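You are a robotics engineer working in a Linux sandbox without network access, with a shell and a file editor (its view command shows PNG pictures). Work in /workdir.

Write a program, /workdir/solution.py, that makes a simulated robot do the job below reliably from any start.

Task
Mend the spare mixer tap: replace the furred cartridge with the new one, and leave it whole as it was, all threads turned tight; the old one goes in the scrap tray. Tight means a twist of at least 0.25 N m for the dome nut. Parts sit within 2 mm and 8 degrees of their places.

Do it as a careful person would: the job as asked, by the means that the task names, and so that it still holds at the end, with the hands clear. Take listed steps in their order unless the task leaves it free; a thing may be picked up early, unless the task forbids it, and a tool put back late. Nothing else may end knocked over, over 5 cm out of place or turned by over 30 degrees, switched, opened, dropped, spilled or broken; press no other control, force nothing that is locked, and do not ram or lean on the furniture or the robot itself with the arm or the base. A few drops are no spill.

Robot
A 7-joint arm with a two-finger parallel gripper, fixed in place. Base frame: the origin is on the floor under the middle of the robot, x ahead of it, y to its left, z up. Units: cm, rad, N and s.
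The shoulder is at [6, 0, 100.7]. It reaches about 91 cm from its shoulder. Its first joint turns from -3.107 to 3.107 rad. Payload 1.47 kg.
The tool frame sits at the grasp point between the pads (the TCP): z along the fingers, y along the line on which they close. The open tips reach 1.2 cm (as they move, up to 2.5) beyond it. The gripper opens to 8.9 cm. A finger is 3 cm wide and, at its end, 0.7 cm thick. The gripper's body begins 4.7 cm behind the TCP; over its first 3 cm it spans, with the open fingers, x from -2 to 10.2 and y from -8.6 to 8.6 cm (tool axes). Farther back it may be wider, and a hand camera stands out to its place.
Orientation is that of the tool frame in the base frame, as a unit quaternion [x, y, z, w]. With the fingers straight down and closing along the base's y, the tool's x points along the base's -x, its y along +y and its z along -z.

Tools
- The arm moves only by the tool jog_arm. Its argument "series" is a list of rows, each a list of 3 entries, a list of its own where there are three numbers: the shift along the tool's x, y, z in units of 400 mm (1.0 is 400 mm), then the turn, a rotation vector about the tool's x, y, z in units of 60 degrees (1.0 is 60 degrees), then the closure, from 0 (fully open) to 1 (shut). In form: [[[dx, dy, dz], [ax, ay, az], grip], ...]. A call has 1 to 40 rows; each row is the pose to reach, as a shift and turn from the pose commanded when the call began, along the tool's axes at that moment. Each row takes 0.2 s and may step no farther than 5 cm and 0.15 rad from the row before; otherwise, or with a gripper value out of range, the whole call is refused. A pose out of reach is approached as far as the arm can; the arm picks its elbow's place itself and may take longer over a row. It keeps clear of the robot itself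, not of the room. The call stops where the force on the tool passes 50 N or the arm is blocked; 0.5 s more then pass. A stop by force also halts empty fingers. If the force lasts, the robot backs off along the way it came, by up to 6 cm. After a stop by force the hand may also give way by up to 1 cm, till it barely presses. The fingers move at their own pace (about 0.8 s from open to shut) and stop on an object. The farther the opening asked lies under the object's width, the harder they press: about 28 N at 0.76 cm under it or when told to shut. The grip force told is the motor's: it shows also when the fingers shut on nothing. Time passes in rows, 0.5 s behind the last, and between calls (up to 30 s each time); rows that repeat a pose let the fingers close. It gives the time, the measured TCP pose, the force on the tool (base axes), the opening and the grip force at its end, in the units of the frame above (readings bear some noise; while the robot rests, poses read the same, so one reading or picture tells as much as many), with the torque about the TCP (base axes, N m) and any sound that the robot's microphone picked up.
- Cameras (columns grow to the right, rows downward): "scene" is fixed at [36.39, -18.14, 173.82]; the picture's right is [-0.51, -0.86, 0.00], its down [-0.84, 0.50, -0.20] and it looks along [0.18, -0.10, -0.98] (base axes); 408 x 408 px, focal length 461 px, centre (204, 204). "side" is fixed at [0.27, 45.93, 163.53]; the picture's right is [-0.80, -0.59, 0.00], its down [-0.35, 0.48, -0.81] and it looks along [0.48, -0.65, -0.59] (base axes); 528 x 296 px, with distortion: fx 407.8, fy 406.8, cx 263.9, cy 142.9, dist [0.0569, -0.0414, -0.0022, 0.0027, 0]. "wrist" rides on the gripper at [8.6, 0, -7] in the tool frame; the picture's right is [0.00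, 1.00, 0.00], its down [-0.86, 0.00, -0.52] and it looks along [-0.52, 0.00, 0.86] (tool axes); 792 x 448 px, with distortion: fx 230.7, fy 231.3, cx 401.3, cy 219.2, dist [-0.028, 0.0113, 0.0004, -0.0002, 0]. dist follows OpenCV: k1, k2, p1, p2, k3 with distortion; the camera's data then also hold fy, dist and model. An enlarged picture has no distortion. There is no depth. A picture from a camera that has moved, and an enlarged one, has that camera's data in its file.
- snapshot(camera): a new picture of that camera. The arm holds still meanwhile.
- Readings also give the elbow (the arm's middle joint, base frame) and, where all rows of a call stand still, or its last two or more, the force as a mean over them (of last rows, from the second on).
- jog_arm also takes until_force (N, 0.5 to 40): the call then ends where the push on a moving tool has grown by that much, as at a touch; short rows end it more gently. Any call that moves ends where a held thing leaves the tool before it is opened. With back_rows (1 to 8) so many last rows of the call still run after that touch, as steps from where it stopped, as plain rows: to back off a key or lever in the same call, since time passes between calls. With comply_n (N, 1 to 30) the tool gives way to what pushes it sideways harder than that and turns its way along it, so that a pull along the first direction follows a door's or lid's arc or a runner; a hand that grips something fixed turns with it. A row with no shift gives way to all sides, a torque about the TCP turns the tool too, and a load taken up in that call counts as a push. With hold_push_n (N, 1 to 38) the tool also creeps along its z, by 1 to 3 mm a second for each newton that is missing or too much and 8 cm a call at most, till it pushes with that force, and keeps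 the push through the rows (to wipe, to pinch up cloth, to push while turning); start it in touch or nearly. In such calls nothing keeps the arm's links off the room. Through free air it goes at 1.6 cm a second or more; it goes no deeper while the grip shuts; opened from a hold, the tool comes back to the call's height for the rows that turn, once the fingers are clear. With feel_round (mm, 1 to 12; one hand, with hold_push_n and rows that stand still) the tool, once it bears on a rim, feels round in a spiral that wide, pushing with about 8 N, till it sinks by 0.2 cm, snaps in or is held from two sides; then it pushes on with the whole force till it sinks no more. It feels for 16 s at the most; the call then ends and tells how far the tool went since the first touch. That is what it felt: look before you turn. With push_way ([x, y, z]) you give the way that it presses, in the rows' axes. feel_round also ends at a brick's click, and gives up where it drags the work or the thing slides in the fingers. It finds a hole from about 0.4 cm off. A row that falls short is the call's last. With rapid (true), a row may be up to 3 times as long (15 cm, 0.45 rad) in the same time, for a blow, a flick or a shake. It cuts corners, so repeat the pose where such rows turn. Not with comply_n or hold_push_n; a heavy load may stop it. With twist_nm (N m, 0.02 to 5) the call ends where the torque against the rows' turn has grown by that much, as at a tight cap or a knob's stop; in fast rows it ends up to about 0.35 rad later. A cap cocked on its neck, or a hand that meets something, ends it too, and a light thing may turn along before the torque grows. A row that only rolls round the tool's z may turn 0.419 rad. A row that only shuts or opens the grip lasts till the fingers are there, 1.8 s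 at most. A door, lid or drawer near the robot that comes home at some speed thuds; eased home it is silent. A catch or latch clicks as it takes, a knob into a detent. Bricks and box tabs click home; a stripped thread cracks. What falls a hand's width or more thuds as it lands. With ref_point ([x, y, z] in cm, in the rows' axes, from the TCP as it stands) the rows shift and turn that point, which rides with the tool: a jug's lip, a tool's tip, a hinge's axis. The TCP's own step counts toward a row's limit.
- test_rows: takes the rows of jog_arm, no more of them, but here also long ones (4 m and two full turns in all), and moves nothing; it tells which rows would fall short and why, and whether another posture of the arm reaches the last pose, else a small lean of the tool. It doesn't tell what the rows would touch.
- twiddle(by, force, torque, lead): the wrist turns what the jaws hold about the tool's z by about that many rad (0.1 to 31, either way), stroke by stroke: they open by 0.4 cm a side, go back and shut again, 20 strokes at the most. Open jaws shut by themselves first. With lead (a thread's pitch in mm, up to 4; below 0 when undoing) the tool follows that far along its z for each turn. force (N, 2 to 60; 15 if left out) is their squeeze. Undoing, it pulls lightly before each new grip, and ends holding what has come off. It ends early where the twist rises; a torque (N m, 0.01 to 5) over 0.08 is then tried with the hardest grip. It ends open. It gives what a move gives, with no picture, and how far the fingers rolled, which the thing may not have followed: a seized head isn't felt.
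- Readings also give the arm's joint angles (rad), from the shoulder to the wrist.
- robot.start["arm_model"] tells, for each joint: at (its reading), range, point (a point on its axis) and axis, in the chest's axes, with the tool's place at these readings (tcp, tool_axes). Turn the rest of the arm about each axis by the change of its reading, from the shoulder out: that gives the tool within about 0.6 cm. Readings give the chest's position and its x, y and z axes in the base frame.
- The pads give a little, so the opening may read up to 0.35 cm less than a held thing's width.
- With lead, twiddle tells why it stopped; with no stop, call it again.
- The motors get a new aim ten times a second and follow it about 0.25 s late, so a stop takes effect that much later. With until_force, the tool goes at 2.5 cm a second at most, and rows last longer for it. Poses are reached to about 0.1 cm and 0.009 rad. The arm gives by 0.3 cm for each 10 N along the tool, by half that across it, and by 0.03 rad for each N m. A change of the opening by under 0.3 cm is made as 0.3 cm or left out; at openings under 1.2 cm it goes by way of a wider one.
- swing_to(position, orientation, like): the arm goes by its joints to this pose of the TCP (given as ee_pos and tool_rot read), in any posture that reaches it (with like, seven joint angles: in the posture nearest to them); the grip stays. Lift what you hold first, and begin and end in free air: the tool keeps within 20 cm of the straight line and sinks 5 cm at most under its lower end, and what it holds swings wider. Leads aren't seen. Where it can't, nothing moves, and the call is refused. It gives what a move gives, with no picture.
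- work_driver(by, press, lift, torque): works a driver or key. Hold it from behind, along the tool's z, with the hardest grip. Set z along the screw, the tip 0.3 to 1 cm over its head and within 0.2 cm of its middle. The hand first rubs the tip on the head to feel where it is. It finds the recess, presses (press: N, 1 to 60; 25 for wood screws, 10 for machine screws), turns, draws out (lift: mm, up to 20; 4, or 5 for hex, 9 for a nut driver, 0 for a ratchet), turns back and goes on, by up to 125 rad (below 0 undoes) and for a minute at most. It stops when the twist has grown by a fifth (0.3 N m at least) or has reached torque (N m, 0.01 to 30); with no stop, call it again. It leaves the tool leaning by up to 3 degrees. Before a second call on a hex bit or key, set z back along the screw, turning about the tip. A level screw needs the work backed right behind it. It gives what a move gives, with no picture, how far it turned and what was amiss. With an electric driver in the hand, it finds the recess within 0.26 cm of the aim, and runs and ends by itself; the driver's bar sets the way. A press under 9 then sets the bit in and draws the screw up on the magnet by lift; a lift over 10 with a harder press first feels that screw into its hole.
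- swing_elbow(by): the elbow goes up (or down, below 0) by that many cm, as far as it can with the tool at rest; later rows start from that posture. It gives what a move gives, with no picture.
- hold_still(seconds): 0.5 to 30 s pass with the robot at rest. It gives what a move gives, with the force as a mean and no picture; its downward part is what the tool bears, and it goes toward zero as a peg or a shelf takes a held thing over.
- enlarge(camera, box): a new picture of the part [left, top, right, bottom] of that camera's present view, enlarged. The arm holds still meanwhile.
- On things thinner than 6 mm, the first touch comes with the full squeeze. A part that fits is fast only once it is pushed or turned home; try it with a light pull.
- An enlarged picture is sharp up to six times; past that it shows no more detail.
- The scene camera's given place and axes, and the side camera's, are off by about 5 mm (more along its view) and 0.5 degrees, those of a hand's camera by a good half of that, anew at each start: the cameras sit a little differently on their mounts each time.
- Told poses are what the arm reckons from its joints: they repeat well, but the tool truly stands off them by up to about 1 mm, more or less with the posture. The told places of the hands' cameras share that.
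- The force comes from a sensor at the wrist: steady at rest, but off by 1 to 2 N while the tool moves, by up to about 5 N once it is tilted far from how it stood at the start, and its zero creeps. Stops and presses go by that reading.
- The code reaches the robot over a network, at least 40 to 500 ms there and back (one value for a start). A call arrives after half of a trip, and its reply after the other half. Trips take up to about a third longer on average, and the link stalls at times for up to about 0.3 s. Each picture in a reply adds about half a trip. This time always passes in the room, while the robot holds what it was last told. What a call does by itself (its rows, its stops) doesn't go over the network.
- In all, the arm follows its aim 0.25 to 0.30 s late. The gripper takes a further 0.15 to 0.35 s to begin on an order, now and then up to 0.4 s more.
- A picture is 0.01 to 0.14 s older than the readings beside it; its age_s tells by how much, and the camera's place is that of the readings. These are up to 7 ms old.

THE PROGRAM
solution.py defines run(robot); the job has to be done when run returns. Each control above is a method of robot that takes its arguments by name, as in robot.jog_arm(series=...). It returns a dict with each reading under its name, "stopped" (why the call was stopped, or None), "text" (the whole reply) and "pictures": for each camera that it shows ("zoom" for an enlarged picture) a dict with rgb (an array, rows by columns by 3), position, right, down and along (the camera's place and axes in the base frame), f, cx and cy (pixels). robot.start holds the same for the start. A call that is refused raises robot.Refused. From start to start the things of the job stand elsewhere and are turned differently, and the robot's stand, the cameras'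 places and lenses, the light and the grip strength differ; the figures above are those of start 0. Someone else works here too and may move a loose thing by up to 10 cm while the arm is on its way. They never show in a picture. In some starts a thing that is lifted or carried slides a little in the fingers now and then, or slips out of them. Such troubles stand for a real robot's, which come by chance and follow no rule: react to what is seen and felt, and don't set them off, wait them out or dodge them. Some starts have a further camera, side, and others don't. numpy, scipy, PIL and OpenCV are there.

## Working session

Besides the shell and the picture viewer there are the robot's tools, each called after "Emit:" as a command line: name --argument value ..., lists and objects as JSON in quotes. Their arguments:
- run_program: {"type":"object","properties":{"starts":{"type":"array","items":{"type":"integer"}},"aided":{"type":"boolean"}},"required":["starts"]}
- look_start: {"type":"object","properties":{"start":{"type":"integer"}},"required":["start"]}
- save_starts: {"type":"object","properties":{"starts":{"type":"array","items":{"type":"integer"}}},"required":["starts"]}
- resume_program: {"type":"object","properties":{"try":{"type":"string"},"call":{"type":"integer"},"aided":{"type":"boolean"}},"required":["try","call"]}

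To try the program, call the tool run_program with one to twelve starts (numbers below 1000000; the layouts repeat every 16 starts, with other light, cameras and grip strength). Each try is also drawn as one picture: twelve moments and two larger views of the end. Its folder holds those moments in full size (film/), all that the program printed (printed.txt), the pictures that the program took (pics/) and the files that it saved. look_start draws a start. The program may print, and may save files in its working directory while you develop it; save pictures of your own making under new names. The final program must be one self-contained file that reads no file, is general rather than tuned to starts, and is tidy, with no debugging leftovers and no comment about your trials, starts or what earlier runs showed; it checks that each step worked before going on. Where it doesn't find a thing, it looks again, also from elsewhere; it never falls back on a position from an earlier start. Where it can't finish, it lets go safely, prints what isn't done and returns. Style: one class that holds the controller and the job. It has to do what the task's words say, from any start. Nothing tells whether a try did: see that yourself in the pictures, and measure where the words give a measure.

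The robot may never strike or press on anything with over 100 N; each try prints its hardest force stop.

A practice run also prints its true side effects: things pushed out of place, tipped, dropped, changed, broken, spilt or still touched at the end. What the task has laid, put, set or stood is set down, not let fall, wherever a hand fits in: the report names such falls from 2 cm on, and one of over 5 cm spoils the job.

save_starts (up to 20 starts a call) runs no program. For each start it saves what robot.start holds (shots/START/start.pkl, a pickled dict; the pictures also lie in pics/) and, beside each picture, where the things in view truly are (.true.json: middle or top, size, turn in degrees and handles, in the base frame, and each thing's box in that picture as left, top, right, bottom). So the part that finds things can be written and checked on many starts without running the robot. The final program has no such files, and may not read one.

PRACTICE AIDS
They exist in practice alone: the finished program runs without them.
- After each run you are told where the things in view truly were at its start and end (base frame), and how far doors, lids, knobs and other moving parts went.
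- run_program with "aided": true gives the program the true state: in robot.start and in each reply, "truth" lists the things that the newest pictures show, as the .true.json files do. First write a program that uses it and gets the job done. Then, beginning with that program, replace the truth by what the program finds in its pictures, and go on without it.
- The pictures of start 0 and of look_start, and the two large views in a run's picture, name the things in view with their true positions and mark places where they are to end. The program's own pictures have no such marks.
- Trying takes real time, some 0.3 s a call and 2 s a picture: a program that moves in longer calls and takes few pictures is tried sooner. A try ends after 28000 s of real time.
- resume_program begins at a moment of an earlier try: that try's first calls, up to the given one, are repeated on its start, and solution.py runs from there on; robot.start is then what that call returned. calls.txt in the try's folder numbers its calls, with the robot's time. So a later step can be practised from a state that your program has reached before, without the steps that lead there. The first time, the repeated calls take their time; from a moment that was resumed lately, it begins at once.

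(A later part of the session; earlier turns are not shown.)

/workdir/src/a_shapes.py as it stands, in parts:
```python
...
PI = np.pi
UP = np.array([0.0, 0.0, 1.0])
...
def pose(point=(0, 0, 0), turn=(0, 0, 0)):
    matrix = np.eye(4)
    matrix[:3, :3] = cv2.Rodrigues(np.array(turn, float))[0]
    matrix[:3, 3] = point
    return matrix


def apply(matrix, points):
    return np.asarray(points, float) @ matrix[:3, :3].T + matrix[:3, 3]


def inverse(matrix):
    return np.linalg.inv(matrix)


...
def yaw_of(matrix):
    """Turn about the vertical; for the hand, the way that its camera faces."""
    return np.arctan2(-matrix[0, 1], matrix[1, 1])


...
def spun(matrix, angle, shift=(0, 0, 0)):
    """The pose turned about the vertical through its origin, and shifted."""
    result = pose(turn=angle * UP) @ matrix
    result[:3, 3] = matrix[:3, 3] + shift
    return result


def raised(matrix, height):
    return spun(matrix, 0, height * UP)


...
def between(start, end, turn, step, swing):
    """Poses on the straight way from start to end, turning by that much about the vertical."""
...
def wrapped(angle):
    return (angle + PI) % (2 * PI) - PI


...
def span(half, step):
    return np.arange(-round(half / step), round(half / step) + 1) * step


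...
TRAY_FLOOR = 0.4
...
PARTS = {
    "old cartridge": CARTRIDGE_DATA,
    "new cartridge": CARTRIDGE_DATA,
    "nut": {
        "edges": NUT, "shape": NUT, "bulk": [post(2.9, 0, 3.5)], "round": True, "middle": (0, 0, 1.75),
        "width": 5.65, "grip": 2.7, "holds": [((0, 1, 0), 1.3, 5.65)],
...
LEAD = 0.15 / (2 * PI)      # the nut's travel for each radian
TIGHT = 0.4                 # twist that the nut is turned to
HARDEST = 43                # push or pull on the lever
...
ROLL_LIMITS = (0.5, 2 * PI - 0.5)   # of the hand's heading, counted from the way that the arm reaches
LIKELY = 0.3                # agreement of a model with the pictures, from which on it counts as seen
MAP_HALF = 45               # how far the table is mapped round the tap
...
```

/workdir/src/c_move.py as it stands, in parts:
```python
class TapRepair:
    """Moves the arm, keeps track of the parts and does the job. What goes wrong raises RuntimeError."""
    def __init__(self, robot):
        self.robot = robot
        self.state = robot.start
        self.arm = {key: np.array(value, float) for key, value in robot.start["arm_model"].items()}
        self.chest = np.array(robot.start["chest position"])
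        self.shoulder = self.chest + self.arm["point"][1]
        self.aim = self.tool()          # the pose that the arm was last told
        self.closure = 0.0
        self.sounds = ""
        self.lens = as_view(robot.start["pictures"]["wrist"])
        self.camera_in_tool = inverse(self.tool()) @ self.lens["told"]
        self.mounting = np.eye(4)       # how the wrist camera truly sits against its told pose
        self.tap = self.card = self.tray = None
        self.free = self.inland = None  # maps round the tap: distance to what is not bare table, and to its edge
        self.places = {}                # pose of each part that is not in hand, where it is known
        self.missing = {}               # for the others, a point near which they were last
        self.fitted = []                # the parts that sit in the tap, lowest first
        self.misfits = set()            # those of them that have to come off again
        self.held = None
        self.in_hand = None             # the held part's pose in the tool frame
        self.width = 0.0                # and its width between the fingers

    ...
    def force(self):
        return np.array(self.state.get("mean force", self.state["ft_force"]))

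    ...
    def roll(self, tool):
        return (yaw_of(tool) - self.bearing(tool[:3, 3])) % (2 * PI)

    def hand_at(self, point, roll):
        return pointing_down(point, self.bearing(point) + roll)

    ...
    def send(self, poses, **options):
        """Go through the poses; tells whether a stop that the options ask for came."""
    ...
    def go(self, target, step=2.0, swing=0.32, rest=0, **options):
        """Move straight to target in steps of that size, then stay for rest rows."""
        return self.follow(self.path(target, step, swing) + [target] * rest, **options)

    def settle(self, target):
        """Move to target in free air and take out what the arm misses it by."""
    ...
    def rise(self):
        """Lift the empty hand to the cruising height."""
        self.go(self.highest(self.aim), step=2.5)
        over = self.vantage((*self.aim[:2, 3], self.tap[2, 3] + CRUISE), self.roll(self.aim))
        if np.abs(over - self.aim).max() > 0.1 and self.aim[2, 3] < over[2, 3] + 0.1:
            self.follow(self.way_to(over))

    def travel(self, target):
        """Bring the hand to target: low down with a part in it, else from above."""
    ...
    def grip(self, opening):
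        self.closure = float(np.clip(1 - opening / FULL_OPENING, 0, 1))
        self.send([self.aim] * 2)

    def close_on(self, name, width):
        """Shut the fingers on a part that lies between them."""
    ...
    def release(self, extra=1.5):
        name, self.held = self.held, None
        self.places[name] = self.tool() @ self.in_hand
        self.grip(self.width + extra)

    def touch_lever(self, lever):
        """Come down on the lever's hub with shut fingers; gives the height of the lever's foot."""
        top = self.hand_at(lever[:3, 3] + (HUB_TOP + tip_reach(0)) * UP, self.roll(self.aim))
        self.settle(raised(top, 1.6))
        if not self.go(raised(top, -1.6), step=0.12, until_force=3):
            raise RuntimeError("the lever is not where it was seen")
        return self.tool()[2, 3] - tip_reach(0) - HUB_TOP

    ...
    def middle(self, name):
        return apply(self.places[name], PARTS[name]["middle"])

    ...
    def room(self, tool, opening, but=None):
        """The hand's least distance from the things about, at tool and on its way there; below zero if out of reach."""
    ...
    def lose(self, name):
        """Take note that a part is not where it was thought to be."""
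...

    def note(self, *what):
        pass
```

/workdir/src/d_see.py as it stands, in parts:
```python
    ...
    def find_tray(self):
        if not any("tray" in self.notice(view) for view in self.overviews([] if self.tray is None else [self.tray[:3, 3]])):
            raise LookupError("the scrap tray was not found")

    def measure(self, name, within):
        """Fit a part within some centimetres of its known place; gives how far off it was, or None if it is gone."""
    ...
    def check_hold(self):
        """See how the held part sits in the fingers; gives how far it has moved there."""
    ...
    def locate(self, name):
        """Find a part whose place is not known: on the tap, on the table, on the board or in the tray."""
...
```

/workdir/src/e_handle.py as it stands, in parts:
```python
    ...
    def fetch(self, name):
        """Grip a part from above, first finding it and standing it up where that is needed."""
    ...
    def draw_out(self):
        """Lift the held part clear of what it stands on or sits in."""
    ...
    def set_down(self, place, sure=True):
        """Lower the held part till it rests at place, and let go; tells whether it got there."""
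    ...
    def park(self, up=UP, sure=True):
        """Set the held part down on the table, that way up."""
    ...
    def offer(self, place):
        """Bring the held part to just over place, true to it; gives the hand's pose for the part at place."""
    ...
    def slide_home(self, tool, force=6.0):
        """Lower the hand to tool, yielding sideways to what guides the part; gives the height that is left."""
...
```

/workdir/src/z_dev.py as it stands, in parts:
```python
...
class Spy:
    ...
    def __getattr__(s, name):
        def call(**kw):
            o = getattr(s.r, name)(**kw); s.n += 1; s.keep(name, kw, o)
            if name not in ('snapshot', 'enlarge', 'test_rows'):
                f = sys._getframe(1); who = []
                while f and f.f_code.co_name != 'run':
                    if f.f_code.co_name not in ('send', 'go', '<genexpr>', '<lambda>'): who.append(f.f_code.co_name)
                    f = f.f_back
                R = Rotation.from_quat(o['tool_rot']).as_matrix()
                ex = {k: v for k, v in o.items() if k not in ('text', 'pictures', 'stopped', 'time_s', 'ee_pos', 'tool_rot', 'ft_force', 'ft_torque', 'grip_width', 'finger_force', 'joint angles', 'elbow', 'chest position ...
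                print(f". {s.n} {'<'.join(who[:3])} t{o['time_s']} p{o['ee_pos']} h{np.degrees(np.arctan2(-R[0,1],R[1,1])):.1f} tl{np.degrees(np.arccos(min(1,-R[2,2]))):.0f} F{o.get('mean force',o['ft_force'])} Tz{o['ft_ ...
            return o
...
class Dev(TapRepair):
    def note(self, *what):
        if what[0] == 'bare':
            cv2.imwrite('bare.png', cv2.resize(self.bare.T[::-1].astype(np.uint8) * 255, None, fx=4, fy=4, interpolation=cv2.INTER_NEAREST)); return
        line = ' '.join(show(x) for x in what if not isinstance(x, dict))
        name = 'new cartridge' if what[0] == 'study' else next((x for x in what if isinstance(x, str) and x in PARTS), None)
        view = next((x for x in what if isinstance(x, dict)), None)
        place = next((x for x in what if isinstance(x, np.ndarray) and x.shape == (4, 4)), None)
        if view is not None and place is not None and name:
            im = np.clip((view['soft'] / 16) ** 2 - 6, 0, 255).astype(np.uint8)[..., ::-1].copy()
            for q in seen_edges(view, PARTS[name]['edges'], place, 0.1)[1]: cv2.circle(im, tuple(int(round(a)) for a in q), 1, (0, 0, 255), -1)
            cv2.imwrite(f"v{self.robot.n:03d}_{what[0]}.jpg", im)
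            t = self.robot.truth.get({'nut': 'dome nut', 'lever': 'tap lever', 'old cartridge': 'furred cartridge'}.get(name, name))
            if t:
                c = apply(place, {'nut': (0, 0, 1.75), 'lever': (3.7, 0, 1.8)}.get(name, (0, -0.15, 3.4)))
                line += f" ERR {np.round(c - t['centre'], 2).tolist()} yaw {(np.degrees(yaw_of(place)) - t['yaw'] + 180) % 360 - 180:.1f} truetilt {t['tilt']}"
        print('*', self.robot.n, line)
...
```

```bash
cd /workdir && cat > src/f_steps.py <<'EOF'
    # The steps of the job

    def pull_lever(self):
        """Pull on the lever, ever harder, till it comes free."""
        zero = self.force()[2]
        for height in (1.4, 0.5, 0.5, 0.4, 0.4, 0.4, 0.4):
            target = raised(self.aim, height)
            self.send(between(self.aim, target, 0, 0.15, 0.1) + [target] * 2)
            pull = zero - self.force()[2]
            if pull < 4:
                return
            if pull > HARDEST - 5:
                break
        raise RuntimeError("the lever does not come off")

    def grip_nut(self, roll):
        """Let go of the nut on its thread and take it anew, with the hand rolled to that end of its range."""
        seat = self.seat("nut")
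        self.release(1.4)
        self.places["nut"] = raised(seat, np.clip((self.places["nut"] - seat)[2, 3], 0, PARTS["nut"]["play"]))
        self.settle(self.hand_at(self.places["nut"][:3, 3] + PARTS["nut"]["grip"] * UP, roll))
        self.close_on("nut", PARTS["nut"]["width"])

    def unscrew_nut(self):
        """Turn the nut, stroke by stroke, till it follows a light pull."""
        for _ in range(9):
            if not self.go(raised(self.aim, 1.2), step=0.2, until_force=6):
                return
            self.grip_nut(ROLL_LIMITS[0])
            self.go(spun(raised(self.aim, 0.05), STROKE, LEAD * STROKE * UP), swing=0.25)
        raise RuntimeError("the nut does not come off")

    def take_off(self, name):
        """Take the topmost part from the tap, or from where it fell."""
        self.fetch(name)
        if name == "lever":
            self.pull_lever()
        if name == "nut":
            self.unscrew_nut()
        self.draw_out()

    def put_aside(self, name):
        if name not in self.places:
            self.locate(name)
        if name in self.fitted:
            self.take_off(name)
            self.park()

    def in_tray(self, name):
        self.find_tray()
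        return (np.abs(apply(inverse(self.tray), self.middle(name))) < (4.6, 3.4, 4.2)).all()

    def scrap(self, name):
        """Stand a part in the scrap tray."""
        if name not in self.places:
            self.locate(name)
        if self.in_tray(name):
            return
        self.take_off(name)
        places = [pose(self.tray[:3, 3] + TRAY_FLOOR * UP, (yaw_of(self.aim @ self.in_hand) + turn) * UP)
                  for turn in sorted(span(PI, PI / 6), key=abs)]
        place = max(places, key=lambda place: min(self.room(place @ inverse(self.in_hand), self.width + 1.5), 1.5))
        if not self.set_down(place) or name not in self.places or not self.in_tray(name):
            raise RuntimeError(f"the {name} does not stand in the tray")

    def put_on(self, name):
        """Put a part on its seat in the tap, where it is not yet fast, and see that it sits true."""
        if name not in self.places:
            self.locate(name)
        if name in self.misfits:
            self.put_aside(name)
        if name in self.fitted:
            return
        self.fetch(name)
        self.draw_out()
        place = raised(self.seat(name), PARTS[name]["play"])
        if name == "nut":
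            hand = self.hand_at(place[:3, 3], np.clip(self.roll(self.aim), *ROLL_LIMITS))
            place = spun(place, yaw_of(hand) - yaw_of(place @ inverse(self.in_hand)))
        tool = self.offer(place)
        if self.slide_home(tool) > 0.2:
            self.check_hold()
            if (self.tool() @ self.in_hand - place)[2, 3] > 0.3:
                self.go(raised(tool, PARTS[name]["over"]), step=0.4)
                raise RuntimeError(f"the {name} does not go on its seat")
        self.release(1.4)
        self.fitted.append(name)
        self.places[name], self.screwed = place, 0.0
        self.go(raised(self.aim, 4.5), step=0.8, rest=1)
        self.inspect(name, place)

    def inspect(self, name, place):
        """Make sure by sight that a part in the tap sits at place."""
        self.places[name] = place
        off = self.measure(name, 0.3)
        if off is None or off > 0.35 or (name != "nut" and abs(wrapped(yaw_of(self.places[name]) - yaw_of(place))) > 0.12):
            self.lose(name)
            raise RuntimeError(f"the {name} does not sit true")
        self.places[name] = place

    def twist_tight(self):
        """Turn the held nut on by little steps till it takes the whole twist; tells whether it does."""
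        twists = []
        while len(twists) < 25 and self.roll(self.aim) > ROLL_LIMITS[0] - 0.2:
            self.send([spun(self.aim, -0.02)] * 3)
            twists.append(self.state["ft_torque"][2])
            if len(twists) > 2 and np.median(twists[-3:]) > TIGHT:
                return True
        return False

    def screw_on(self, name):
        """Put the nut on and turn it tight."""
        self.put_on(name)
        self.fetch(name)
        for _ in range(9):
            self.grip_nut(ROLL_LIMITS[1])
            stiff = self.go(spun(self.aim, -STROKE, -(LEAD * STROKE + 0.04) * UP), swing=0.135, twist_nm=0.18)
            tight = stiff and self.twist_tight()
            self.screwed += ROLL_LIMITS[1] - self.roll(self.aim)
            if tight and self.screwed < 2 * PI:
                self.misfits.add(name)
                raise RuntimeError("the nut is cocked on its thread")
            if tight:
                self.note("tight", self.screwed)
                self.release(1.4)
                self.go(raised(self.aim, 6.0), step=0.8, rest=1)
                return self.inspect(name, self.seat(name))
        self.misfits.add(name)
        raise RuntimeError("the nut does not come tight")

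    def press_on(self, name):
        """Put the lever on and press it with the shut fingers till it snaps home."""
        self.sounds = ""
        self.put_on(name)
        seat = self.seat(name)
        self.grip(0)
        self.travel(self.hand_at(seat[:3, 3] + 8 * UP, self.roll(self.aim)))
        zero = self.force()
        proud = self.touch_lever(seat) - seat[2, 3]
        for _ in range(30):
            push = self.force() - zero
            if "snap" in self.sounds or np.linalg.norm(push) > HARDEST:
                break
            self.send([spun(self.aim, 0, push * (0.02, 0.02, 0) - 0.2 * UP)] * 3)
        self.aim = self.tool()
        left = self.touch_lever(seat) - seat[2, 3]
        self.note("pressed", proud, left, push, self.sounds)
        self.go(raised(self.aim, 3.0), rest=1)
        self.grip(6.0)
        if left > (0.15 if "snap" in self.sounds else 0.05):
            raise RuntimeError("the lever is not home")
        self.inspect(name, seat)

    # The job

    def let_go(self):
        """Set down what the fingers may still hold, and open them."""
        name, self.width = self.held, 0.0
        self.send([self.aim] * 4)
        self.width = self.state["grip_width"]
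        if self.width > 0.6 and name not in self.fitted:
            up = (self.aim @ self.in_hand)[2, :3]
            self.in_hand = inverse(self.aim) @ raised(self.aim @ self.in_hand, -2.5)
            try:
                return self.park(up, sure=False)
            except RuntimeError:
                self.width = 0.0
                self.go(raised(self.aim, -25), step=0.4, until_force=4)
        gone = self.width < 0.6
        if self.held:
            self.release(1.4)
        if gone:
            self.lose(name)

    def recover(self):
        """After trouble, get the hand empty and clear of everything."""
        for _ in range(3):
            try:
                self.aim = self.tool()
                if self.held:
                    self.let_go()
                self.go(self.aim @ pose((0, 0, -3.0)), step=0.8)
                return self.tap is None or self.rise()
            except (RuntimeError, self.robot.Refused) as trouble:
                print(f"While clearing the hand: {trouble}.")

    def attempt(self, step, *part):
        """Do a step, taking it up again after trouble; tells whether it got done."""
        patience = 10
        while patience > 0:
            try:
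                step(*part)
                return True
            except (RuntimeError, LookupError, self.robot.Refused) as trouble:
                print(f"Trouble: {trouble}.")
                self.note("trouble")
                patience -= 5 if isinstance(trouble, LookupError) else 1
                self.recover()
        return False

    def run(self):
        steps = [("finding the tap", self.survey),
                 ("taking the lever off", self.put_aside, "lever"),
                 ("taking the nut off", self.put_aside, "nut"),
                 ("scrapping the furred cartridge", self.scrap, "old cartridge"),
                 ("fitting the new cartridge", self.put_on, "new cartridge"),
                 ("screwing the nut on tight", self.screw_on, "nut"),
                 ("pressing the lever home", self.press_on, "lever")]
        while steps and self.attempt(*steps[0][1:]):
            steps.pop(0)
        if steps:
            print("Not done: " + ", ".join(step[0] for step in steps) + ".")
        else:
            self.recover()
            print("The tap is mended.")


def run(robot):
    TapRepair(robot).run()
EOF
python3 - <<'EOF'
s=open('src/a_shapes.py').read()
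s=s.replace('''LIKELY = 0.3 ''','''STROKE = ROLL_LIMITS[1] - ROLL_LIMITS[0]
LIKELY = 0.3 ''')
open('src/a_shapes.py','w').write(s)
s=open('src/c_move.py').read()
s=s.replace('''        self.held = None
        self.in_hand = None ''','''        self.screwed = 0.0              # how far the nut has been turned since it was put on
        self.held = None
        self.in_hand = None ''')
s=s.replace('''
    def note(self, *what):
        pass
''','')
s=s.rstrip('\n')+'\n\n'
open('src/c_move.py','w').write(s)
s=open('src/f_steps.py').read()
s=s.replace('''        self.fetch(name)
        if name == "lever":
            self.pull_lever()
        if name == "nut":''','''        self.fetch(name)
        if name == "lever":
            self.pull_lever()
        elif name == "nut":''')
open('src/f_steps.py','w').write(s)
s=open('src/z_dev.py').read()
s=s.replace('''            cv2.imwrite('bare.png', cv2.resize(self.bare.T[::-1].astype(np.uint8) * 255, None, fx=4, fy=4, interpolation=cv2.INTER_NEAREST)); return
''','''            cv2.imwrite('bare.png', cv2.resize((what[1] * 150 + what[2] * 100).T[::-1].astype(np.uint8), None, fx=4, fy=4, interpolation=cv2.INTER_NEAREST)); return
        if what[0] == 'busy':
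            cv2.imwrite(f'busy{self.robot.n:03d}.png', cv2.resize((what[1] * 1000).clip(0, 255).T[::-1].astype(np.uint8), None, fx=4, fy=4, interpolation=cv2.INTER_NEAREST)); print('* busy max', what[1].max()); return
        if what[0] == 'trouble':
            print(''.join(traceback.format_exc().splitlines(True)[1:][::1][-9:])); return
''')
s=s.replace("if f.f_code.co_name not in ('send', 'go', '<genexpr>', '<lambda>')","if f.f_code.co_name not in ('send', 'go', 'follow', 'attempt', '<genexpr>', '<lambda>')")
open('src/z_dev.py','w').write(s)
EOF
cat > build.sh <<'EOF'
# build.sh        -> final solution.py ; build.sh dev [extra.py] -> with the logger
cd /workdir
cat src/a_shapes.py src/b_vision.py src/c_move.py src/d_see.py src/e_handle.py src/f_steps.py > /tmp/all.py
if [ -n "$1" ]; then cat /tmp/all.py src/z_dev.py $2 > solution.py; else grep -v 'self\.note(' /tmp/all.py > solution.py; fi
python3 -c "import solution" && wc -l solution.py
EOF
sh build.sh dev; python3 -m pyflakes solution.py 2>&1 | head
```

```text
1546 solution.py
python3.13: No module named pyflakes
```

Emit:
run_program --starts '[0]' --aided true

```text
start 0: the program ran to its end; ended at 478 s after 259 calls; force stops 0; side effects: none; picture: runs/011_start0/film.png
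truly, at the start (base frame, cm): new cartridge middle [52.5, -14.9, 77.4], turned 164.0 degrees; dome nut middle [68.5, -23.5, 86.1], turned -90.0 degrees; tap lever middle [68.5, -27.2, 89.9], turned -90.0 degrees; mixer scrap top [58.5, -45.5, 74.4], turned -90.0 degrees; scrap tray middle [58.5, -45.5, 75.2], turned -90.0 degrees
truly, at the end (base frame, cm): new cartridge middle [68.3, -23.5, 86.4], turned -89.0 degrees; dome nut middle [68.5, -23.5, 86.1], turned 28.0 degrees; tap lever middle [68.5, -27.2, 89.9], turned -90.0 degrees; furred cartridge middle [58.4, -45.6, 77.8], turned -30.0 degrees; mixer scrap top [58.5, -45.5, 74.4], turned -90.0 degrees; leaflet middle [87.3, -29.3, 87.3], turned -94.0 degrees; scrap tray middle [58.5, -45.5, 75.2], turned -90.0 degrees
44, 96.22] h90.3 tl0 F[-0.05, 0.56, 0.75] Tz-0.01 w0.0 f21.0 q7 1.19  
. 240 settle<touch_lever<press_on t451.2 p[68.47, -23.43, 94.96] h90.3 tl1 F[0.0, 0.4, 0.8] Tz-0.01 w0.0 f21.3 q7 1.19  
. 241 settle<touch_lever<press_on t452.2 p[68.57, -23.43, 94.87] h90.3 tl0 F[-0.3, 0.5, 0.9] Tz0.0 w0.0 f21.0 q7 1.19  
. 242 touch_lever<press_on t456.1 p[68.56, -23.46, 93.34] h90.3 tl0 F[-0.1, 0.4, 1.5] Tz-0.01 w0.0 f21.2 q7 1.19 stopped in row 16: the force on the tool changed by as much as was ask 
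. 243 press_on t457.3 p[68.58, -23.47, 93.34] h90.3 tl0 F[-0.52, 0.48, 3.55] Tz0.0 w0.0 f21.7 q7 1.19  
. 244 press_on t458.4 p[68.56, -23.46, 93.33] h90.3 tl0 F[0.09, 0.15, 5.5] Tz0.0 w0.0 f21.3 q7 1.19  
. 245 press_on t459.6 p[68.57, -23.47, 93.33] h90.4 tl0 F[-2.89, 1.41, 8.36] Tz0.0 w0.0 f21.8 q7 1.19  
. 246 press_on t460.8 p[68.56, -23.47, 93.32] h90.3 tl0 F[-1.72, 0.79, 10.28] Tz0.0 w0.0 f22.0 q7 1.19  
. 247 press_on t461.9 p[68.56, -23.47, 93.32] h90.4 tl0 F[-2.7, 1.08, 12.65] Tz0.01 w0.0 f21.9 q7 1.19  
. 248 press_on t463.1 p[68.55, -23.47, 93.31] h90.3 tl1 F[-1.14, 0.35, 14.8] Tz0.0 w0.0 f22.4 q7 1.19  
. 249 press_on t464.2 p[68.55, -23.47, 93.31] h90.3 tl1 F[-2.3, 0.76, 17.28] Tz0.01 w0.0 f21.6 q7 1.19  
. 250 press_on t465.4 p[68.54, -23.47, 93.22] h90.3 tl1 F[-3.21, 1.21, 18.84] Tz0.0 w0.0 f22.1 q7 1.19  {'heard': 'snap'}
. 251 settle<touch_lever<press_on t466.7 p[68.3, -23.33, 93.43] h90.3 tl1 F[-0.1, -0.2, 0.9] Tz0.0 w0.0 f20.9 q7 1.19  
. 252 settle<touch_lever<press_on t467.8 p[68.54, -23.44, 94.7] h90.3 tl0 F[-0.1, 0.2, 0.6] Tz-0.01 w0.0 f21.2 q7 1.19  
. 253 settle<touch_lever<press_on t468.8 p[68.53, -23.45, 94.94] h90.3 tl0 F[0.1, 0.4, 0.5] Tz-0.01 w0.0 f21.6 q7 1.19  
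. 254 touch_lever<press_on t472.7 p[68.6, -23.41, 93.21] h90.3 tl0 F[-0.2, 0.2, 1.7] Tz-0.01 w0.0 f21.5 q7 1.19 stopped in row 17: the force on the tool changed by as much as was ask 
* 254 pressed 0.1 -0.03 [-3.16, 0.65, 18.09] snap
. 255 press_on t473.9 p[68.53, -23.48, 96.25] h90.3 tl0 F[-0.1, 0.3, 1.0] Tz-0.01 w0.0 f21.0 q7 1.19  
. 256 grip<press_on t475.6 p[68.56, -23.44, 96.25] h90.3 tl0 F[-0.18, 0.41, 0.85] Tz-0.01 w6.05 f0.1 q7 1.19  
* 257 measure lever 0.63 <[68.53, -23.4, 88.09] yaw -89.8 tilt 0.0> ERR [0.05, 0.1, -0.01] yaw 0.2 truetilt 0
. 258 recover t477.2 p[68.56, -23.39, 99.15] h90.3 tl0 F[0.1, 0.3, 0.5] Tz0.0 w6.05 f0.1 q7 1.19  
. 259 rise<recover t478.0 p[68.57, -23.37, 99.93] h90.3 tl0 F[-0.1, 0.3, 0.6] Tz-0.01 w6.05 f0.1 q7 1.19  
The tap is mended.
cpu 35
```

```bash
cd /workdir && python3 - <<'EOF'
s=open('src/z_dev.py').read()
s=s.replace('''def run(robot):
    spy = Spy(robot); t0 = time.process_time()
''','''import builtins
TRACE = []
def print(*a):
    TRACE.append(' '.join(str(x) for x in a))
    if TRACE[-1][:1] not in '.* ': builtins.print(TRACE[-1][:150])
    with open('trace.txt', 'a') as f: f.write(TRACE[-1] + '\\n')
def run(robot):
    spy = Spy(robot); t0 = time.process_time()
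''')
open('src/z_dev.py','w').write(s)
EOF
sh build.sh dev; grep '^\*' runs/011_start0/printed.txt | cut -c1-170 | head -50
```

```text
1552 solution.py
* 28 tap [0.55] <[68.53, -23.42, 74.01] yaw -89.7 tilt 0.0>
* 28 notice [new cartridge] None <[52.88, -15.92, 74.01] yaw -0.0 tilt 0.0>
* 28 notice [new cartridge] None <[104.58, -20.09, 74.01] yaw -0.0 tilt 0.0>
* 28 notice [tray new cartridge] <[58.87, -45.05, 74.01] yaw 90.6 tilt 0.0> <[53.45, -15.11, 74.01] yaw -0.0 tilt 0.0>
* 28 notice [tray new cartridge] <[58.64, -44.86, 74.01] yaw 90.4 tilt 0.0> <[53.45, -15.11, 74.01] yaw -0.0 tilt 0.0>
* 28 card 0.55 <[77.77, -28.49, 74.01] yaw -94.1 tilt 0.0>
* 39 hold lever [0.59 0.59] <[68.58, -23.35, 90.97] yaw -89.8 tilt 0.3> <[-0.06, 0.03, -0.03] yaw -0.1 tilt 0.4> ERR [0.09, 0.14, -0.05] yaw 0.2 truetilt 0
* 40 notice [new cartridge] <[58.64, -44.86, 74.01] yaw 90.4 tilt 0.0> <[53.45, -15.11, 74.01] yaw -0.0 tilt 0.0>
* 41 park <[0.0, -12.0, -0.0] yaw -0.1 tilt 0.0>
* 43 hold lever [0.55 0.55] <[56.52, -23.56, 77.03] yaw -89.7 tilt 0.5> <[0.07, -0.03, 0.03] yaw 0.2 tilt 0.6> ERR [0.03, 0.05, 0.05] yaw 0.3 truetilt 0
* 45 set_down True -0.0
* 48 measure lever 0.61 <[56.56, -23.46, 73.98] yaw -89.7 tilt 0.0> ERR [-0.02, 0.04, -0.01] yaw 0.3 truetilt 0
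* 87 hold nut [0.55 0.55] <[68.54, -23.3, 90.66] yaw -146.7 tilt 0.4> <[-0.01, -0.1, -0.05] yaw 0.1 tilt 0.5> ERR [0.05, 0.09, 0.01] yaw 173.3 truetilt 0
* 88 notice [] <[58.64, -44.86, 74.01] yaw 90.4 tilt 0.0> <[53.45, -15.11, 74.01] yaw -0.0 tilt 0.0>
* 89 park <[-14.0, 0.0, 0.0] yaw -57.1 tilt 0.0>
* 91 hold nut [0.54 0.54] <[68.41, -9.4, 77.08] yaw -146.7 tilt 0.1> <[0.02, -0.02, 0.03] yaw 0.1 tilt 0.1> ERR [0.01, 0.1, 0.03] yaw 173.3 truetilt 1
* 93 set_down True 0.01
* 96 measure nut 0.57 <[68.5, -9.38, 73.98] yaw -146.6 tilt 0.1> ERR [-0.0, 0.02, -0.07] yaw 173.4 truetilt 0
* 101 notice [tray] <[58.53, -45.31, 74.01] yaw 90.6 tilt 0.0> <[53.45, -15.11, 74.01] yaw -0.0 tilt 0.0>
* 114 hold old cartridge [0.48 0.49] <[68.62, -23.34, 87.18] yaw -89.6 tilt 0.8> <[-0.02, 0.05, -0.05] yaw 0.1 tilt 0.7> ERR [0.09, 0.01, -0.02] yaw 0.4 truetilt 0
* 117 hold old cartridge [0.5 0.5] <[58.59, -45.34, 77.38] yaw -29.8 tilt 0.2> <[0.04, 0.03, -0.04] yaw -0.5 tilt 0.1> ERR [0.03, 0.03, -0.02] yaw 0.2 truetilt 0
* 119 set_down True -0.05
* 122 measure old cartridge 0.5 <[58.54, -45.36, 74.4] yaw -29.3 tilt 0.0> ERR [0.07, 0.11, 0.0] yaw 0.7 truetilt 0
* 128 notice [tray new cartridge] <[58.43, -45.41, 74.01] yaw 90.5 tilt 0.0> <[53.45, -15.11, 74.01] yaw -0.0 tilt 0.0>
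* 134 study 0.62 [0.1 0.06 0.0 0.0] <[52.47, -14.95, 73.99] yaw -15.4 tilt 0.0> ERR [-0.07, -0.2, -0.01] yaw -179.4 truetilt 0
* 136 study 0.6 [0.09 0.08 0.06 0.0] <[52.46, -14.96, 74.01] yaw 74.5 tilt 0.0> ERR [0.1, -0.1, 0.01] yaw -89.5 truetilt 0
* 138 study 0.6 [0.48 0.09 0.08 0.05] <[52.46, -14.95, 74.0] yaw 164.6 tilt 0.0> ERR [0.0, 0.09, 0.0] yaw 0.6 truetilt 0
* 141 measure new cartridge 0.63 <[52.48, -14.92, 73.99] yaw 164.7 tilt 0.0> ERR [0.02, 0.12, -0.01] yaw 0.7 truetilt 0
* 148 hold new cartridge [0.56 0.57] <[52.56, -14.93, 75.39] yaw 164.9 tilt 0.5> <[-0.08, -0.04, -0.03] yaw 0.2 tilt 0.4> ERR [0.08, 0.1, -0.0] yaw 0.9 truetilt 0
* 152 hold new cartridge [0.56 0.56] <[68.66, -23.47, 87.2] yaw -89.9 tilt 0.2> <[0.01, 0.14, -0.03] yaw -0.4 tilt 0.5> ERR [0.12, 0.14, -0.1] yaw 0.1 truetilt 1
* 154 slide -0.05 [0.0, 0.4, 1.4]
* 157 measure new cartridge 0.51 <[68.48, -23.42, 83.04] yaw -89.0 tilt 0.0> ERR [0.03, 0.08, 0.04] yaw 0.0 truetilt 0
* 163 measure nut 0.54 <[68.51, -9.36, 73.99] yaw -151.0 tilt 0.1> ERR [0.01, 0.04, -0.06] yaw 169.0 truetilt 0
* 169 hold nut [0.56 0.56] <[68.51, -9.4, 75.5] yaw -150.9 tilt 0.4> <[0.02, -0.0, 0.04] yaw -0.0 tilt 0.3> ERR [0.02, 0.1, 0.05] yaw 169.1 truetilt 0
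* 172 hold nut [0.54 0.54] <[68.53, -23.39, 91.11] yaw -162.7 tilt 0.1> <[0.04, -0.01, -0.04] yaw 0.0 tilt 0.2> ERR [0.03, 0.11, -0.04] yaw 169.3 truetilt 0
* 174 slide 0.0 [-0.3, 0.4, 1.2]
* 177 measure nut 0.5 <[68.54, -23.43, 84.83] yaw -167.5 tilt 0.1> ERR [0.04, 0.07, -0.02] yaw 164.5 truetilt 0
* 209 tight 18.85
* 212 measure nut 0.52 <[68.52, -23.45, 84.39] yaw -94.2 tilt 0.0> ERR [0.02, 0.05, 0.04] yaw -122.2 truetilt 0
* 218 measure lever 0.6 <[56.58, -23.44, 73.99] yaw -89.6 tilt 0.0> ERR [-0.0, 0.06, -0.01] yaw 0.4 truetilt 0
* 227 hold lever [0.57 0.57] <[56.63, -23.46, 75.55] yaw -89.6 tilt 0.2> <[-0.02, -0.01, -0.02] yaw 0.0 tilt 0.2> ERR [0.06, 0.15, -0.04] yaw 0.4 truetilt 0
* 230 hold lever [0.58 0.58] <[68.53, -23.42, 91.2] yaw -89.6 tilt 0.1> <[-0.02, -0.0, 0.01] yaw 0.0 tilt 0.2> ERR [0.06, 0.09, -0.0] yaw 0.4 truetilt 0
* 232 slide 1.01 [-0.7, 0.5, -0.5]
* 234 slide -0.01 [-0.2, -0.1, 0.6]
* 237 measure lever 0.62 <[68.5, -23.41, 88.2] yaw -89.3 tilt 0.0> ERR [0.04, 0.09, 0.0] yaw 0.7 truetilt 0
* 254 pressed 0.1 -0.03 [-3.16, 0.65, 18.09] snap
* 257 measure lever 0.63 <[68.53, -23.4, 88.09] yaw -89.8 tilt 0.0> ERR [0.05, 0.1, -0.01] yaw 0.2 truetilt 0
```

Emit:
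run_program --starts '[1,3,5,6,7,8]' --aided true

```text
start 1: the program ran to its end; ended at 1223 s after 628 calls; force stops 0; side effects: none; picture: runs/012_start1/film.png
truly, at the start (base frame, cm): new cartridge middle [66.4, -23.4, 77.4], turned -30.0 degrees; dome nut middle [58.5, -28.5, 86.1], turned -90.0 degrees; tap lever middle [58.5, -32.2, 89.9], turned -90.0 degrees; mixer scrap top [48.5, -50.5, 74.4], turned -90.0 degrees
truly, at the end (base frame, cm): new cartridge middle [58.3, -28.5, 86.4], turned -90.0 degrees; dome nut middle [58.5, -28.5, 86.1], turned 27.0 degrees; tap lever middle [58.5, -32.2, 89.9], turned -90.0 degrees; furred cartridge middle [48.3, -50.7, 77.8], turned -30.0 degrees; mixer scrap top [48.5, -50.5, 74.4], turned -90.0 degrees; leaflet middle [86.3, -38.7, 87.3], turned -99.0 degrees; scrap tray middle [48.5, -50.5, 75.2], turned -90.0 degrees
truly, parts that move: green gift box right inner wall turns from 90 (shut) to 0 (open) degrees: 0 at the start, 0 to 0 on the way, 0 at the end
Trouble: the lever slipped in the fingers.
Trouble: the arm fell short of a pose.
While clearing the hand: the arm fell short of a pose.
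While clearing the hand: the arm fell short of a pose.
While clearing the hand: the arm fell short of a pose.
Trouble: the arm fell short of a pose.
Trouble: the arm fell short of a pose.
Trouble: the arm fell short of a pose.
While clearing the hand: the arm fell short of a pose.
Trouble: the arm fell short of a pose.
While clearing the hand: the arm fell short of a pose.
Trouble: the arm fell short of a pose.
While clearing the hand: the arm fell short of a pose.
Trouble: the arm fell short of a pose.
While clearing the hand: the arm fell short of a pose.
Trouble: the arm fell short of a pose.
While clearing the hand: the arm fell short of a pose.
Trouble: the arm fell short of a pose.
While clearing the hand: the arm fell short of a pose.
Trouble: the arm fell short of a pose.
While clearing the hand: the arm fell short of a pose.
Not done: pressing the lever home.
cpu 197

start 3: the program ran to its end; ended at 633 s after 282 calls; force stops 0; side effects: none; picture: runs/012_start3/film.png
truly, at the start (base frame, cm): new cartridge middle [62.6, -14.8, 77.4], turned -161.0 degrees; dome nut middle [63.5, -23.5, 86.1], turned -90.0 degrees; tap lever middle [63.5, -27.2, 89.9], turned -90.0 degrees; mixer scrap top [53.5, -45.5, 74.4], turned -90.0 degrees
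truly, at the end (base frame, cm): new cartridge middle [63.3, -23.5, 86.4], turned -90.0 degrees; dome nut middle [63.5, -23.5, 86.1], turned -18.0 degrees; tap lever middle [48.7, -24.5, 75.3], turned -26.0 degrees; furred cartridge middle [53.3, -45.7, 77.8], turned -28.0 degrees; mixer scrap top [53.5, -45.5, 74.4], turned -90.0 degrees; leaflet middle [88.4, -28.6, 87.3], turned -70.0 degrees; scrap tray middle [53.5, -45.5, 75.2], turned -90.0 degrees
Trouble: the lever slipped in the fingers.
Trouble: the nut slipped in the fingers.
Trouble: the fingers missed the nut.
Trouble: the lever lies where the fingers cannot take it.
Trouble: the lever lies where the fingers cannot take it.
Not done: pressing the lever home.
cpu 78

start 5: the program ran to its end; ended at 871 s after 521 calls; force stops 0; side effects: none; picture: runs/012_start5/film.png
truly, at the start (base frame, cm): new cartridge middle [51.4, 2.2, 77.4], turned -108.0 degrees; dome nut middle [63.5, -13.5, 86.1], turned -90.0 degrees; tap lever middle [63.5, -17.2, 89.9], turned -90.0 degrees; mixer scrap top [53.5, -35.5, 74.4], turned -90.0 degrees
truly, at the end (base frame, cm): new cartridge middle [63.3, -13.5, 86.4], turned -90.0 degrees; dome nut middle [63.5, -13.5, 86.1], turned 28.0 degrees; tap lever middle [63.5, -17.2, 89.9], turned -90.0 degrees; furred cartridge middle [53.3, -35.7, 77.8], turned -31.0 degrees; mixer scrap top [53.5, -35.5, 74.4], turned -90.0 degrees; scrap tray middle [53.5, -35.5, 75.2], turned -90.0 degrees; leaflet middle [95.2, -19.8, 87.3], turned -89.0 degrees
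truly, parts that move: green gift box right inner wall turns from 90 (shut) to 0 (open) degrees: 0 at the start, 0 to 0 on the way, 0 at the end
Trouble: the new cartridge does not stand where it was seen.
Trouble: the arm fell short of a pose.
Trouble: the arm fell short of a pose.
While clearing the hand: the arm fell short of a pose.
Trouble: the arm fell short of a pose.
While clearing the hand: the arm fell short of a pose.
Trouble: the arm fell short of a pose.
While clearing the hand: the arm fell short of a pose.
Trouble: the arm fell short of a pose.
While clearing the hand: the arm fell short of a pose.
Trouble: the arm fell short of a pose.
While clearing the hand: the arm fell short of a pose.
Trouble: the arm fell short of a pose.
While clearing the hand: the arm fell short of a pose.
Trouble: the arm fell short of a pose.
While clearing the hand: the arm fell short of a pose.
Trouble: the arm fell short of a pose.
While clearing the hand: the arm fell short of a pose.
Trouble: the arm fell short of a pose.
While clearing the hand: the arm fell short of a pose.
Not done: pressing the lever home.
cpu 44

start 6: the program ran to its end; ended at 460 s after 230 calls; force stops 0; side effects: none; picture: runs/012_start6/film.png
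truly, at the start (base frame, cm): new cartridge middle [55.9, -6.9, 77.4], turned 17.0 degrees; dome nut middle [58.5, -18.5, 86.1], turned -90.0 degrees; tap lever middle [58.5, -22.2, 89.9], turned -90.0 degrees; mixer scrap top [48.5, -40.5, 74.4], turned -90.0 degrees; scrap tray middle [48.5, -40.5, 75.2], turned -90.0 degrees
truly, at the end (base frame, cm): new cartridge middle [58.4, -18.5, 86.4], turned -90.0 degrees; dome nut middle [74.8, -6.4, 75.8], turned -5.0 degrees; tap lever middle [46.6, -20.3, 75.8], turned -90.0 degrees; furred cartridge middle [48.5, -40.6, 77.8], turned -30.0 degrees; mixer scrap top [48.5, -40.5, 74.4], turned -90.0 degrees; leaflet middle [80.2, -33.4, 87.3], turned -82.0 degrees
Trouble: the nut is not where it was.
Trouble: the arm fell short of a pose.
While clearing the hand: the arm fell short of a pose.
While clearing the hand: the arm fell short of a pose.
While clearing the hand: the arm fell short of a pose.
Trouble: the arm fell short of a pose.
While clearing the hand: the arm fell short of a pose.
While clearing the hand: the arm fell short of a pose.
While clearing the hand: the arm fell short of a pose.
Trouble: the arm fell short of a pose.
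While clearing the hand: the arm fell short of a pose.
While clearing the hand: the arm fell short of a pose.
While clearing the hand: the arm fell short of a pose.
Trouble: the arm fell short of a pose.
While clearing the hand: the arm fell short of a pose.
While clearing the hand: the arm fell short of a pose.
While clearing the hand: the arm fell short of a pose.
Trouble: the arm fell short of a pose.
While clearing the hand: the arm fell short of a pose.
While clearing the hand: the arm fell short of a pose.
While clearing the hand: the arm fell short of a pose.
Trouble: the arm fell short of a pose.
While clearing the hand: the arm fell short of a pose.
While clearing the hand: the arm fell short of a pose.
While clearing the hand: the arm fell short of a pose.
Trouble: the arm fell short of a pose.
While clearing the hand: the arm fell short of a pose.
While clearing the hand: the arm fell short of a pose.
While clearing the hand: the arm fell short of a pose.
Trouble: the arm fell short of a pose.
While clearing the hand: the arm fell short of a pose.
While clearing the hand: the arm fell short of a pose.
While clearing the hand: the arm fell short of a pose.
Trouble: the arm fell short of a pose.
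While clearing the hand: the arm fell short of a pose.
While clearing the hand: the arm fell short of a pose.
While clearing the hand: the arm fell short of a pose.
Not done: screwing the nut on tight, pressing the lever home.
cpu 49

start 7: the program ran to its end; ended at 1198 s after 615 calls; force stops 0; side effects: none; picture: runs/012_start7/film.png
truly, at the start (base frame, cm): new cartridge middle [63.6, -6.4, 77.4], turned 72.0 degrees; dome nut middle [63.5, -18.5, 86.1], turned -90.0 degrees; tap lever middle [63.5, -22.2, 89.9], turned -90.0 degrees; mixer scrap top [53.5, -40.5, 74.4], turned -90.0 degrees; scrap tray middle [53.5, -40.5, 75.2], turned -90.0 degrees
truly, at the end (base frame, cm): new cartridge middle [63.4, -18.5, 86.4], turned -90.0 degrees; dome nut middle [63.5, -18.5, 86.1], turned 29.0 degrees; tap lever middle [63.5, -22.2, 89.9], turned -90.0 degrees; furred cartridge middle [53.5, -40.7, 77.8], turned -31.0 degrees; mixer scrap top [53.5, -40.5, 74.4], turned -90.0 degrees; leaflet middle [81.1, -33.6, 87.3], turned -94.0 degrees; scrap tray middle [53.5, -40.5, 75.2], turned -90.0 degrees
Trouble: the lever slipped in the fingers.
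Trouble: the lever slipped in the fingers.
Trouble: the arm fell short of a pose.
Trouble: the lever slipped in the fingers.
Trouble: the lever is not where it was.
Trouble: the arm fell short of a pose.
Trouble: the arm fell short of a pose.
While clearing the hand: the arm fell short of a pose.
Trouble: the arm fell short of a pose.
While clearing the hand: the arm fell short of a pose.
Trouble: the arm fell short of a pose.
While clearing the hand: the arm fell short of a pose.
Trouble: the arm fell short of a pose.
While clearing the hand: the arm fell short of a pose.
Not done: pressing the lever home.
cpu 182

start 8: the program ran to its end; ended at 847 s after 505 calls; force stops 0; side effects: none; picture: runs/012_start8/film.png
truly, at the start (base frame, cm): new cartridge middle [60.7, -9.4, 77.4], turned 98.0 degrees; dome nut middle [63.5, -23.5, 86.1], turned -90.0 degrees; tap lever middle [63.5, -27.2, 89.9], turned -90.0 degrees; mixer scrap top [53.5, -45.5, 74.4], turned -90.0 degrees
truly, at the end (base frame, cm): new cartridge middle [63.4, -23.5, 86.4], turned -90.0 degrees; dome nut middle [63.5, -23.5, 86.1], turned 23.0 degrees; tap lever middle [63.5, -27.2, 89.9], turned -90.0 degrees; furred cartridge middle [53.4, -45.6, 77.8], turned -30.0 degrees; mixer scrap top [53.5, -45.5, 74.4], turned -90.0 degrees; leaflet middle [81.3, -37.5, 87.3], turned -96.0 degrees; scrap tray middle [53.5, -45.5, 75.2], turned -90.0 degrees
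Trouble: the arm fell short of a pose.
Trouble: the arm fell short of a pose.
While clearing the hand: the arm fell short of a pose.
Trouble: the arm fell short of a pose.
While clearing the hand: the arm fell short of a pose.
Trouble: the arm fell short of a pose.
While clearing the hand: the arm fell short of a pose.
Trouble: the arm fell short of a pose.
While clearing the hand: the arm fell short of a pose.
Trouble: the arm fell short of a pose.
While clearing the hand: the arm fell short of a pose.
Trouble: the arm fell short of a pose.
While clearing the hand: the arm fell short of a pose.
Trouble: the arm fell short of a pose.
While clearing the hand: the arm fell short of a pose.
Trouble: the arm fell short of a pose.
While clearing the hand: the arm fell short of a pose.
Trouble: the arm fell short of a pose.
While clearing the hand: the arm fell short of a pose.
Not done: pressing the lever home.
cpu 36
```

```bash
cd /workdir && for s in 8 6 1; do echo == $s; grep -n -m1 -B7 -A12 "Trouble: the arm fell" runs/012_start$s/trace.txt | cut -c1-210; done
```

```text
== 8
246-. 246 press_on t483.4 p[63.44, -23.46, 93.33] h90.3 tl1 F[-2.93, 1.39, 21.7] Tz0.0 w0.0 f22.3 q7 1.16  
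247-. 247 press_on t484.7 p[63.43, -23.46, 93.33] h90.3 tl1 F[-2.1, 0.75, 23.59] Tz0.01 w0.0 f22.3 q7 1.16  
248-. 248 press_on t486.0 p[63.43, -23.46, 93.33] h90.3 tl1 F[-3.28, 1.2, 26.12] Tz0.01 w0.0 f21.8 q7 1.16  
249-. 249 press_on t487.3 p[63.42, -23.46, 93.33] h90.4 tl2 F[-1.76, 1.23, 27.88] Tz0.0 w0.0 f21.7 q7 1.16  
250-. 250 press_on t488.5 p[63.41, -23.45, 93.32] h90.3 tl2 F[-0.87, 0.53, 29.67] Tz0.01 w0.0 f21.9 q7 1.16  
251-. 251 press_on t489.8 p[63.34, -23.43, 93.24] h90.3 tl2 F[-2.35, 1.0, 31.6] Tz0.0 w0.0 f22.0 q7 1.16  {'heard': 'snap'}
252-. 252 settle<touch_lever<press_on t491.1 p[63.44, -23.46, 93.25] h90.3 tl0 F[6.2, -2.8, 10.9] Tz-0.03 w0.0 f22.2 q7 1.17  
253:Trouble: the arm fell short of a pose.
254-  File "solution.py", line 675, in settle
255-    self.go(target, step=1.2, rest=1)
256-    ~~~~~~~^^^^^^^^^^^^^^^^^^^^^^^^^^
257-  File "solution.py", line 670, in go
258-    return self.follow(self.path(target, step, swing) + [target] * rest, **options)
259-           ~~~~~~~~~~~^^^^^^^^^^^^^^^^^^^^^^^^^^^^^^^^^^^^^^^^^^^^^^^^^^^^^^^^^^^^^
260-  File "solution.py", line 665, in follow
261-    raise RuntimeError("the arm fell short of a pose")
262-RuntimeError: the arm fell short of a pose
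263-
264-. 253 recover t492.6 p[63.02, -23.3, 95.22] h90.2 tl2 F[0.6, 0.0, -0.4] Tz0.0 w0.0 f21.7 q7 1.17  
265-. 254 rise<recover t493.6 p[63.17, -23.29, 98.88] h90.2 tl2 F[0.6, -0.2, -0.5] Tz0.01 w0.0 f21.6 q7 1.17  
== 6
188-. 181 travel<round_trip<examine t375.7 p[73.55, -6.32, 99.52] h129.4 tl0 F[0.05, 0.01, 0.15] Tz0.01 w5.97 f0.1 q7 0.70  
189-. 183 travel<round_trip<examine t380.1 p[73.6, -6.36, 99.52] h39.7 tl0 F[0.14, -0.02, -0.01] Tz0.0 w5.97 f0.0 q7 2.24  
190-* 184 examine nut 0.56 False <[74.92, -6.27, 73.96] yaw 0.1 tilt 0.2> [73.49, -6.27, 74.03] ERR [0.12, 0.14, -0.09] yaw 5.1 truetilt 0
191-* 184 regrip nut <[74.92, -6.27, 73.96] yaw -119.9 tilt 0.0> <[75.02, -6.1, 76.5] yaw -119.9 tilt 171.4> 5.65 [0 0 1]
192-. 185 grip<take<fetch t394.2 p[73.59, -6.36, 99.54] h39.7 tl0 F[0.12, -0.05, 0.03] Tz0.0 w6.83 f0.1 q7 2.24  
193-. 186 travel<take<fetch t397.2 p[73.8, -6.14, 99.4] h91.4 tl2 F[0.0, 0.0, 0.0] Tz0.0 w6.83 f0.1 q7 1.39  {'out of reach, approached as far as the arm can': 'row 8 (row 8: the arm is stretched; short by 0.3 
194-. 187 travel<take<fetch t398.5 p[73.81, -6.11, 99.42] h91.3 tl2 F[0.13, 0.02, 0.05] Tz0.0 w6.83 f0.1 q7 1.39  
195:Trouble: the arm fell short of a pose.
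196-  File "solution.py", line 1140, in take
197-    self.travel(self.places[name] @ hold @ back)
198-    ~~~~~~~~~~~^^^^^^^^^^^^^^^^^^^^^^^^^^^^^^^^^
199-  File "solution.py", line 725, in travel
200-    self.follow(self.way_to(target))
201-    ~~~~~~~~~~~^^^^^^^^^^^^^^^^^^^^^
202-  File "solution.py", line 665, in follow
203-    raise RuntimeError("the arm fell short of a pose")
204-RuntimeError: the arm fell short of a pose
205-
206-. 188 recover t399.8 p[73.61, -6.08, 100.19] h91.5 tl2 F[0.5, -0.3, -0.2] Tz0.0 w6.83 f0.0 q7 1.40  {'out of reach, approached as far as the arm can': 'row 2 (row 2: the arm is stretched; short by 0.8 cm an
207-While clearing the hand: the arm fell short of a pose.
== 1
369-. 371 set_down<park<fetch t822.2 p[50.32, -16.25, 80.28] h80.4 tl51 F[-0.2, -0.2, -1.3] Tz0.05 w2.69 f28.1 q7 1.54  
370-. 372 set_down<park<fetch t825.5 p[50.32, -16.22, 77.81] h80.4 tl51 F[-0.4, -0.1, 0.0] Tz0.03 w2.69 f28.3 q7 1.50 stopped in row 13: the force on the tool changed by as much as was ask 
371-* 372 set_down True -0.0
372-. 373 grip<release<set_down t826.9 p[50.32, -16.22, 77.81] h80.4 tl51 F[-0.19, -0.1, -0.34] Tz0.03 w3.84 f0.2 q7 1.50  
373-. 374 set_down<park<fetch t829.2 p[46.46, -15.65, 80.91] h80.3 tl51 F[-0.2, 0.1, -0.3] Tz0.02 w3.84 f0.0 q7 1.51  
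374-. 375 rise<travel<overviews t831.6 p[46.34, -15.73, 100.05] h80.1 tl51 F[0.1, 0.1, -0.1] Tz0.02 w3.84 f0.0 q7 2.90  
375-. 376 rise<travel<overviews t833.9 p[46.41, -15.76, 99.91] h80.6 tl44 F[-0.3, 0.1, -0.2] Tz0.02 w3.84 f0.0 q7 3.06  {'out of reach, approached as far as the arm can': 'row 2 (row 2: joint 7 at its end (1 is
376:Trouble: the arm fell short of a pose.
377-  File "solution.py", line 720, in travel
378-    self.rise()
379-    ~~~~~~~~~^^
380-  File "solution.py", line 714, in rise
381-    self.follow(self.way_to(over))
382-    ~~~~~~~~~~~^^^^^^^^^^^^^^^^^^^
383-  File "solution.py", line 665, in follow
384-    raise RuntimeError("the arm fell short of a pose")
385-RuntimeError: the arm fell short of a pose
386-
387-. 377 recover t835.0 p[45.86, -15.72, 100.33] h80.6 tl44 F[-0.1, 0.1, -0.3] Tz0.01 w3.84 f0.0 q7 3.06  {'out of reach, approached as far as the arm can': 'row 2 (row 2: joint 7 at its end (1 is at the shoul
388-While clearing the hand: the arm fell short of a pose.
```

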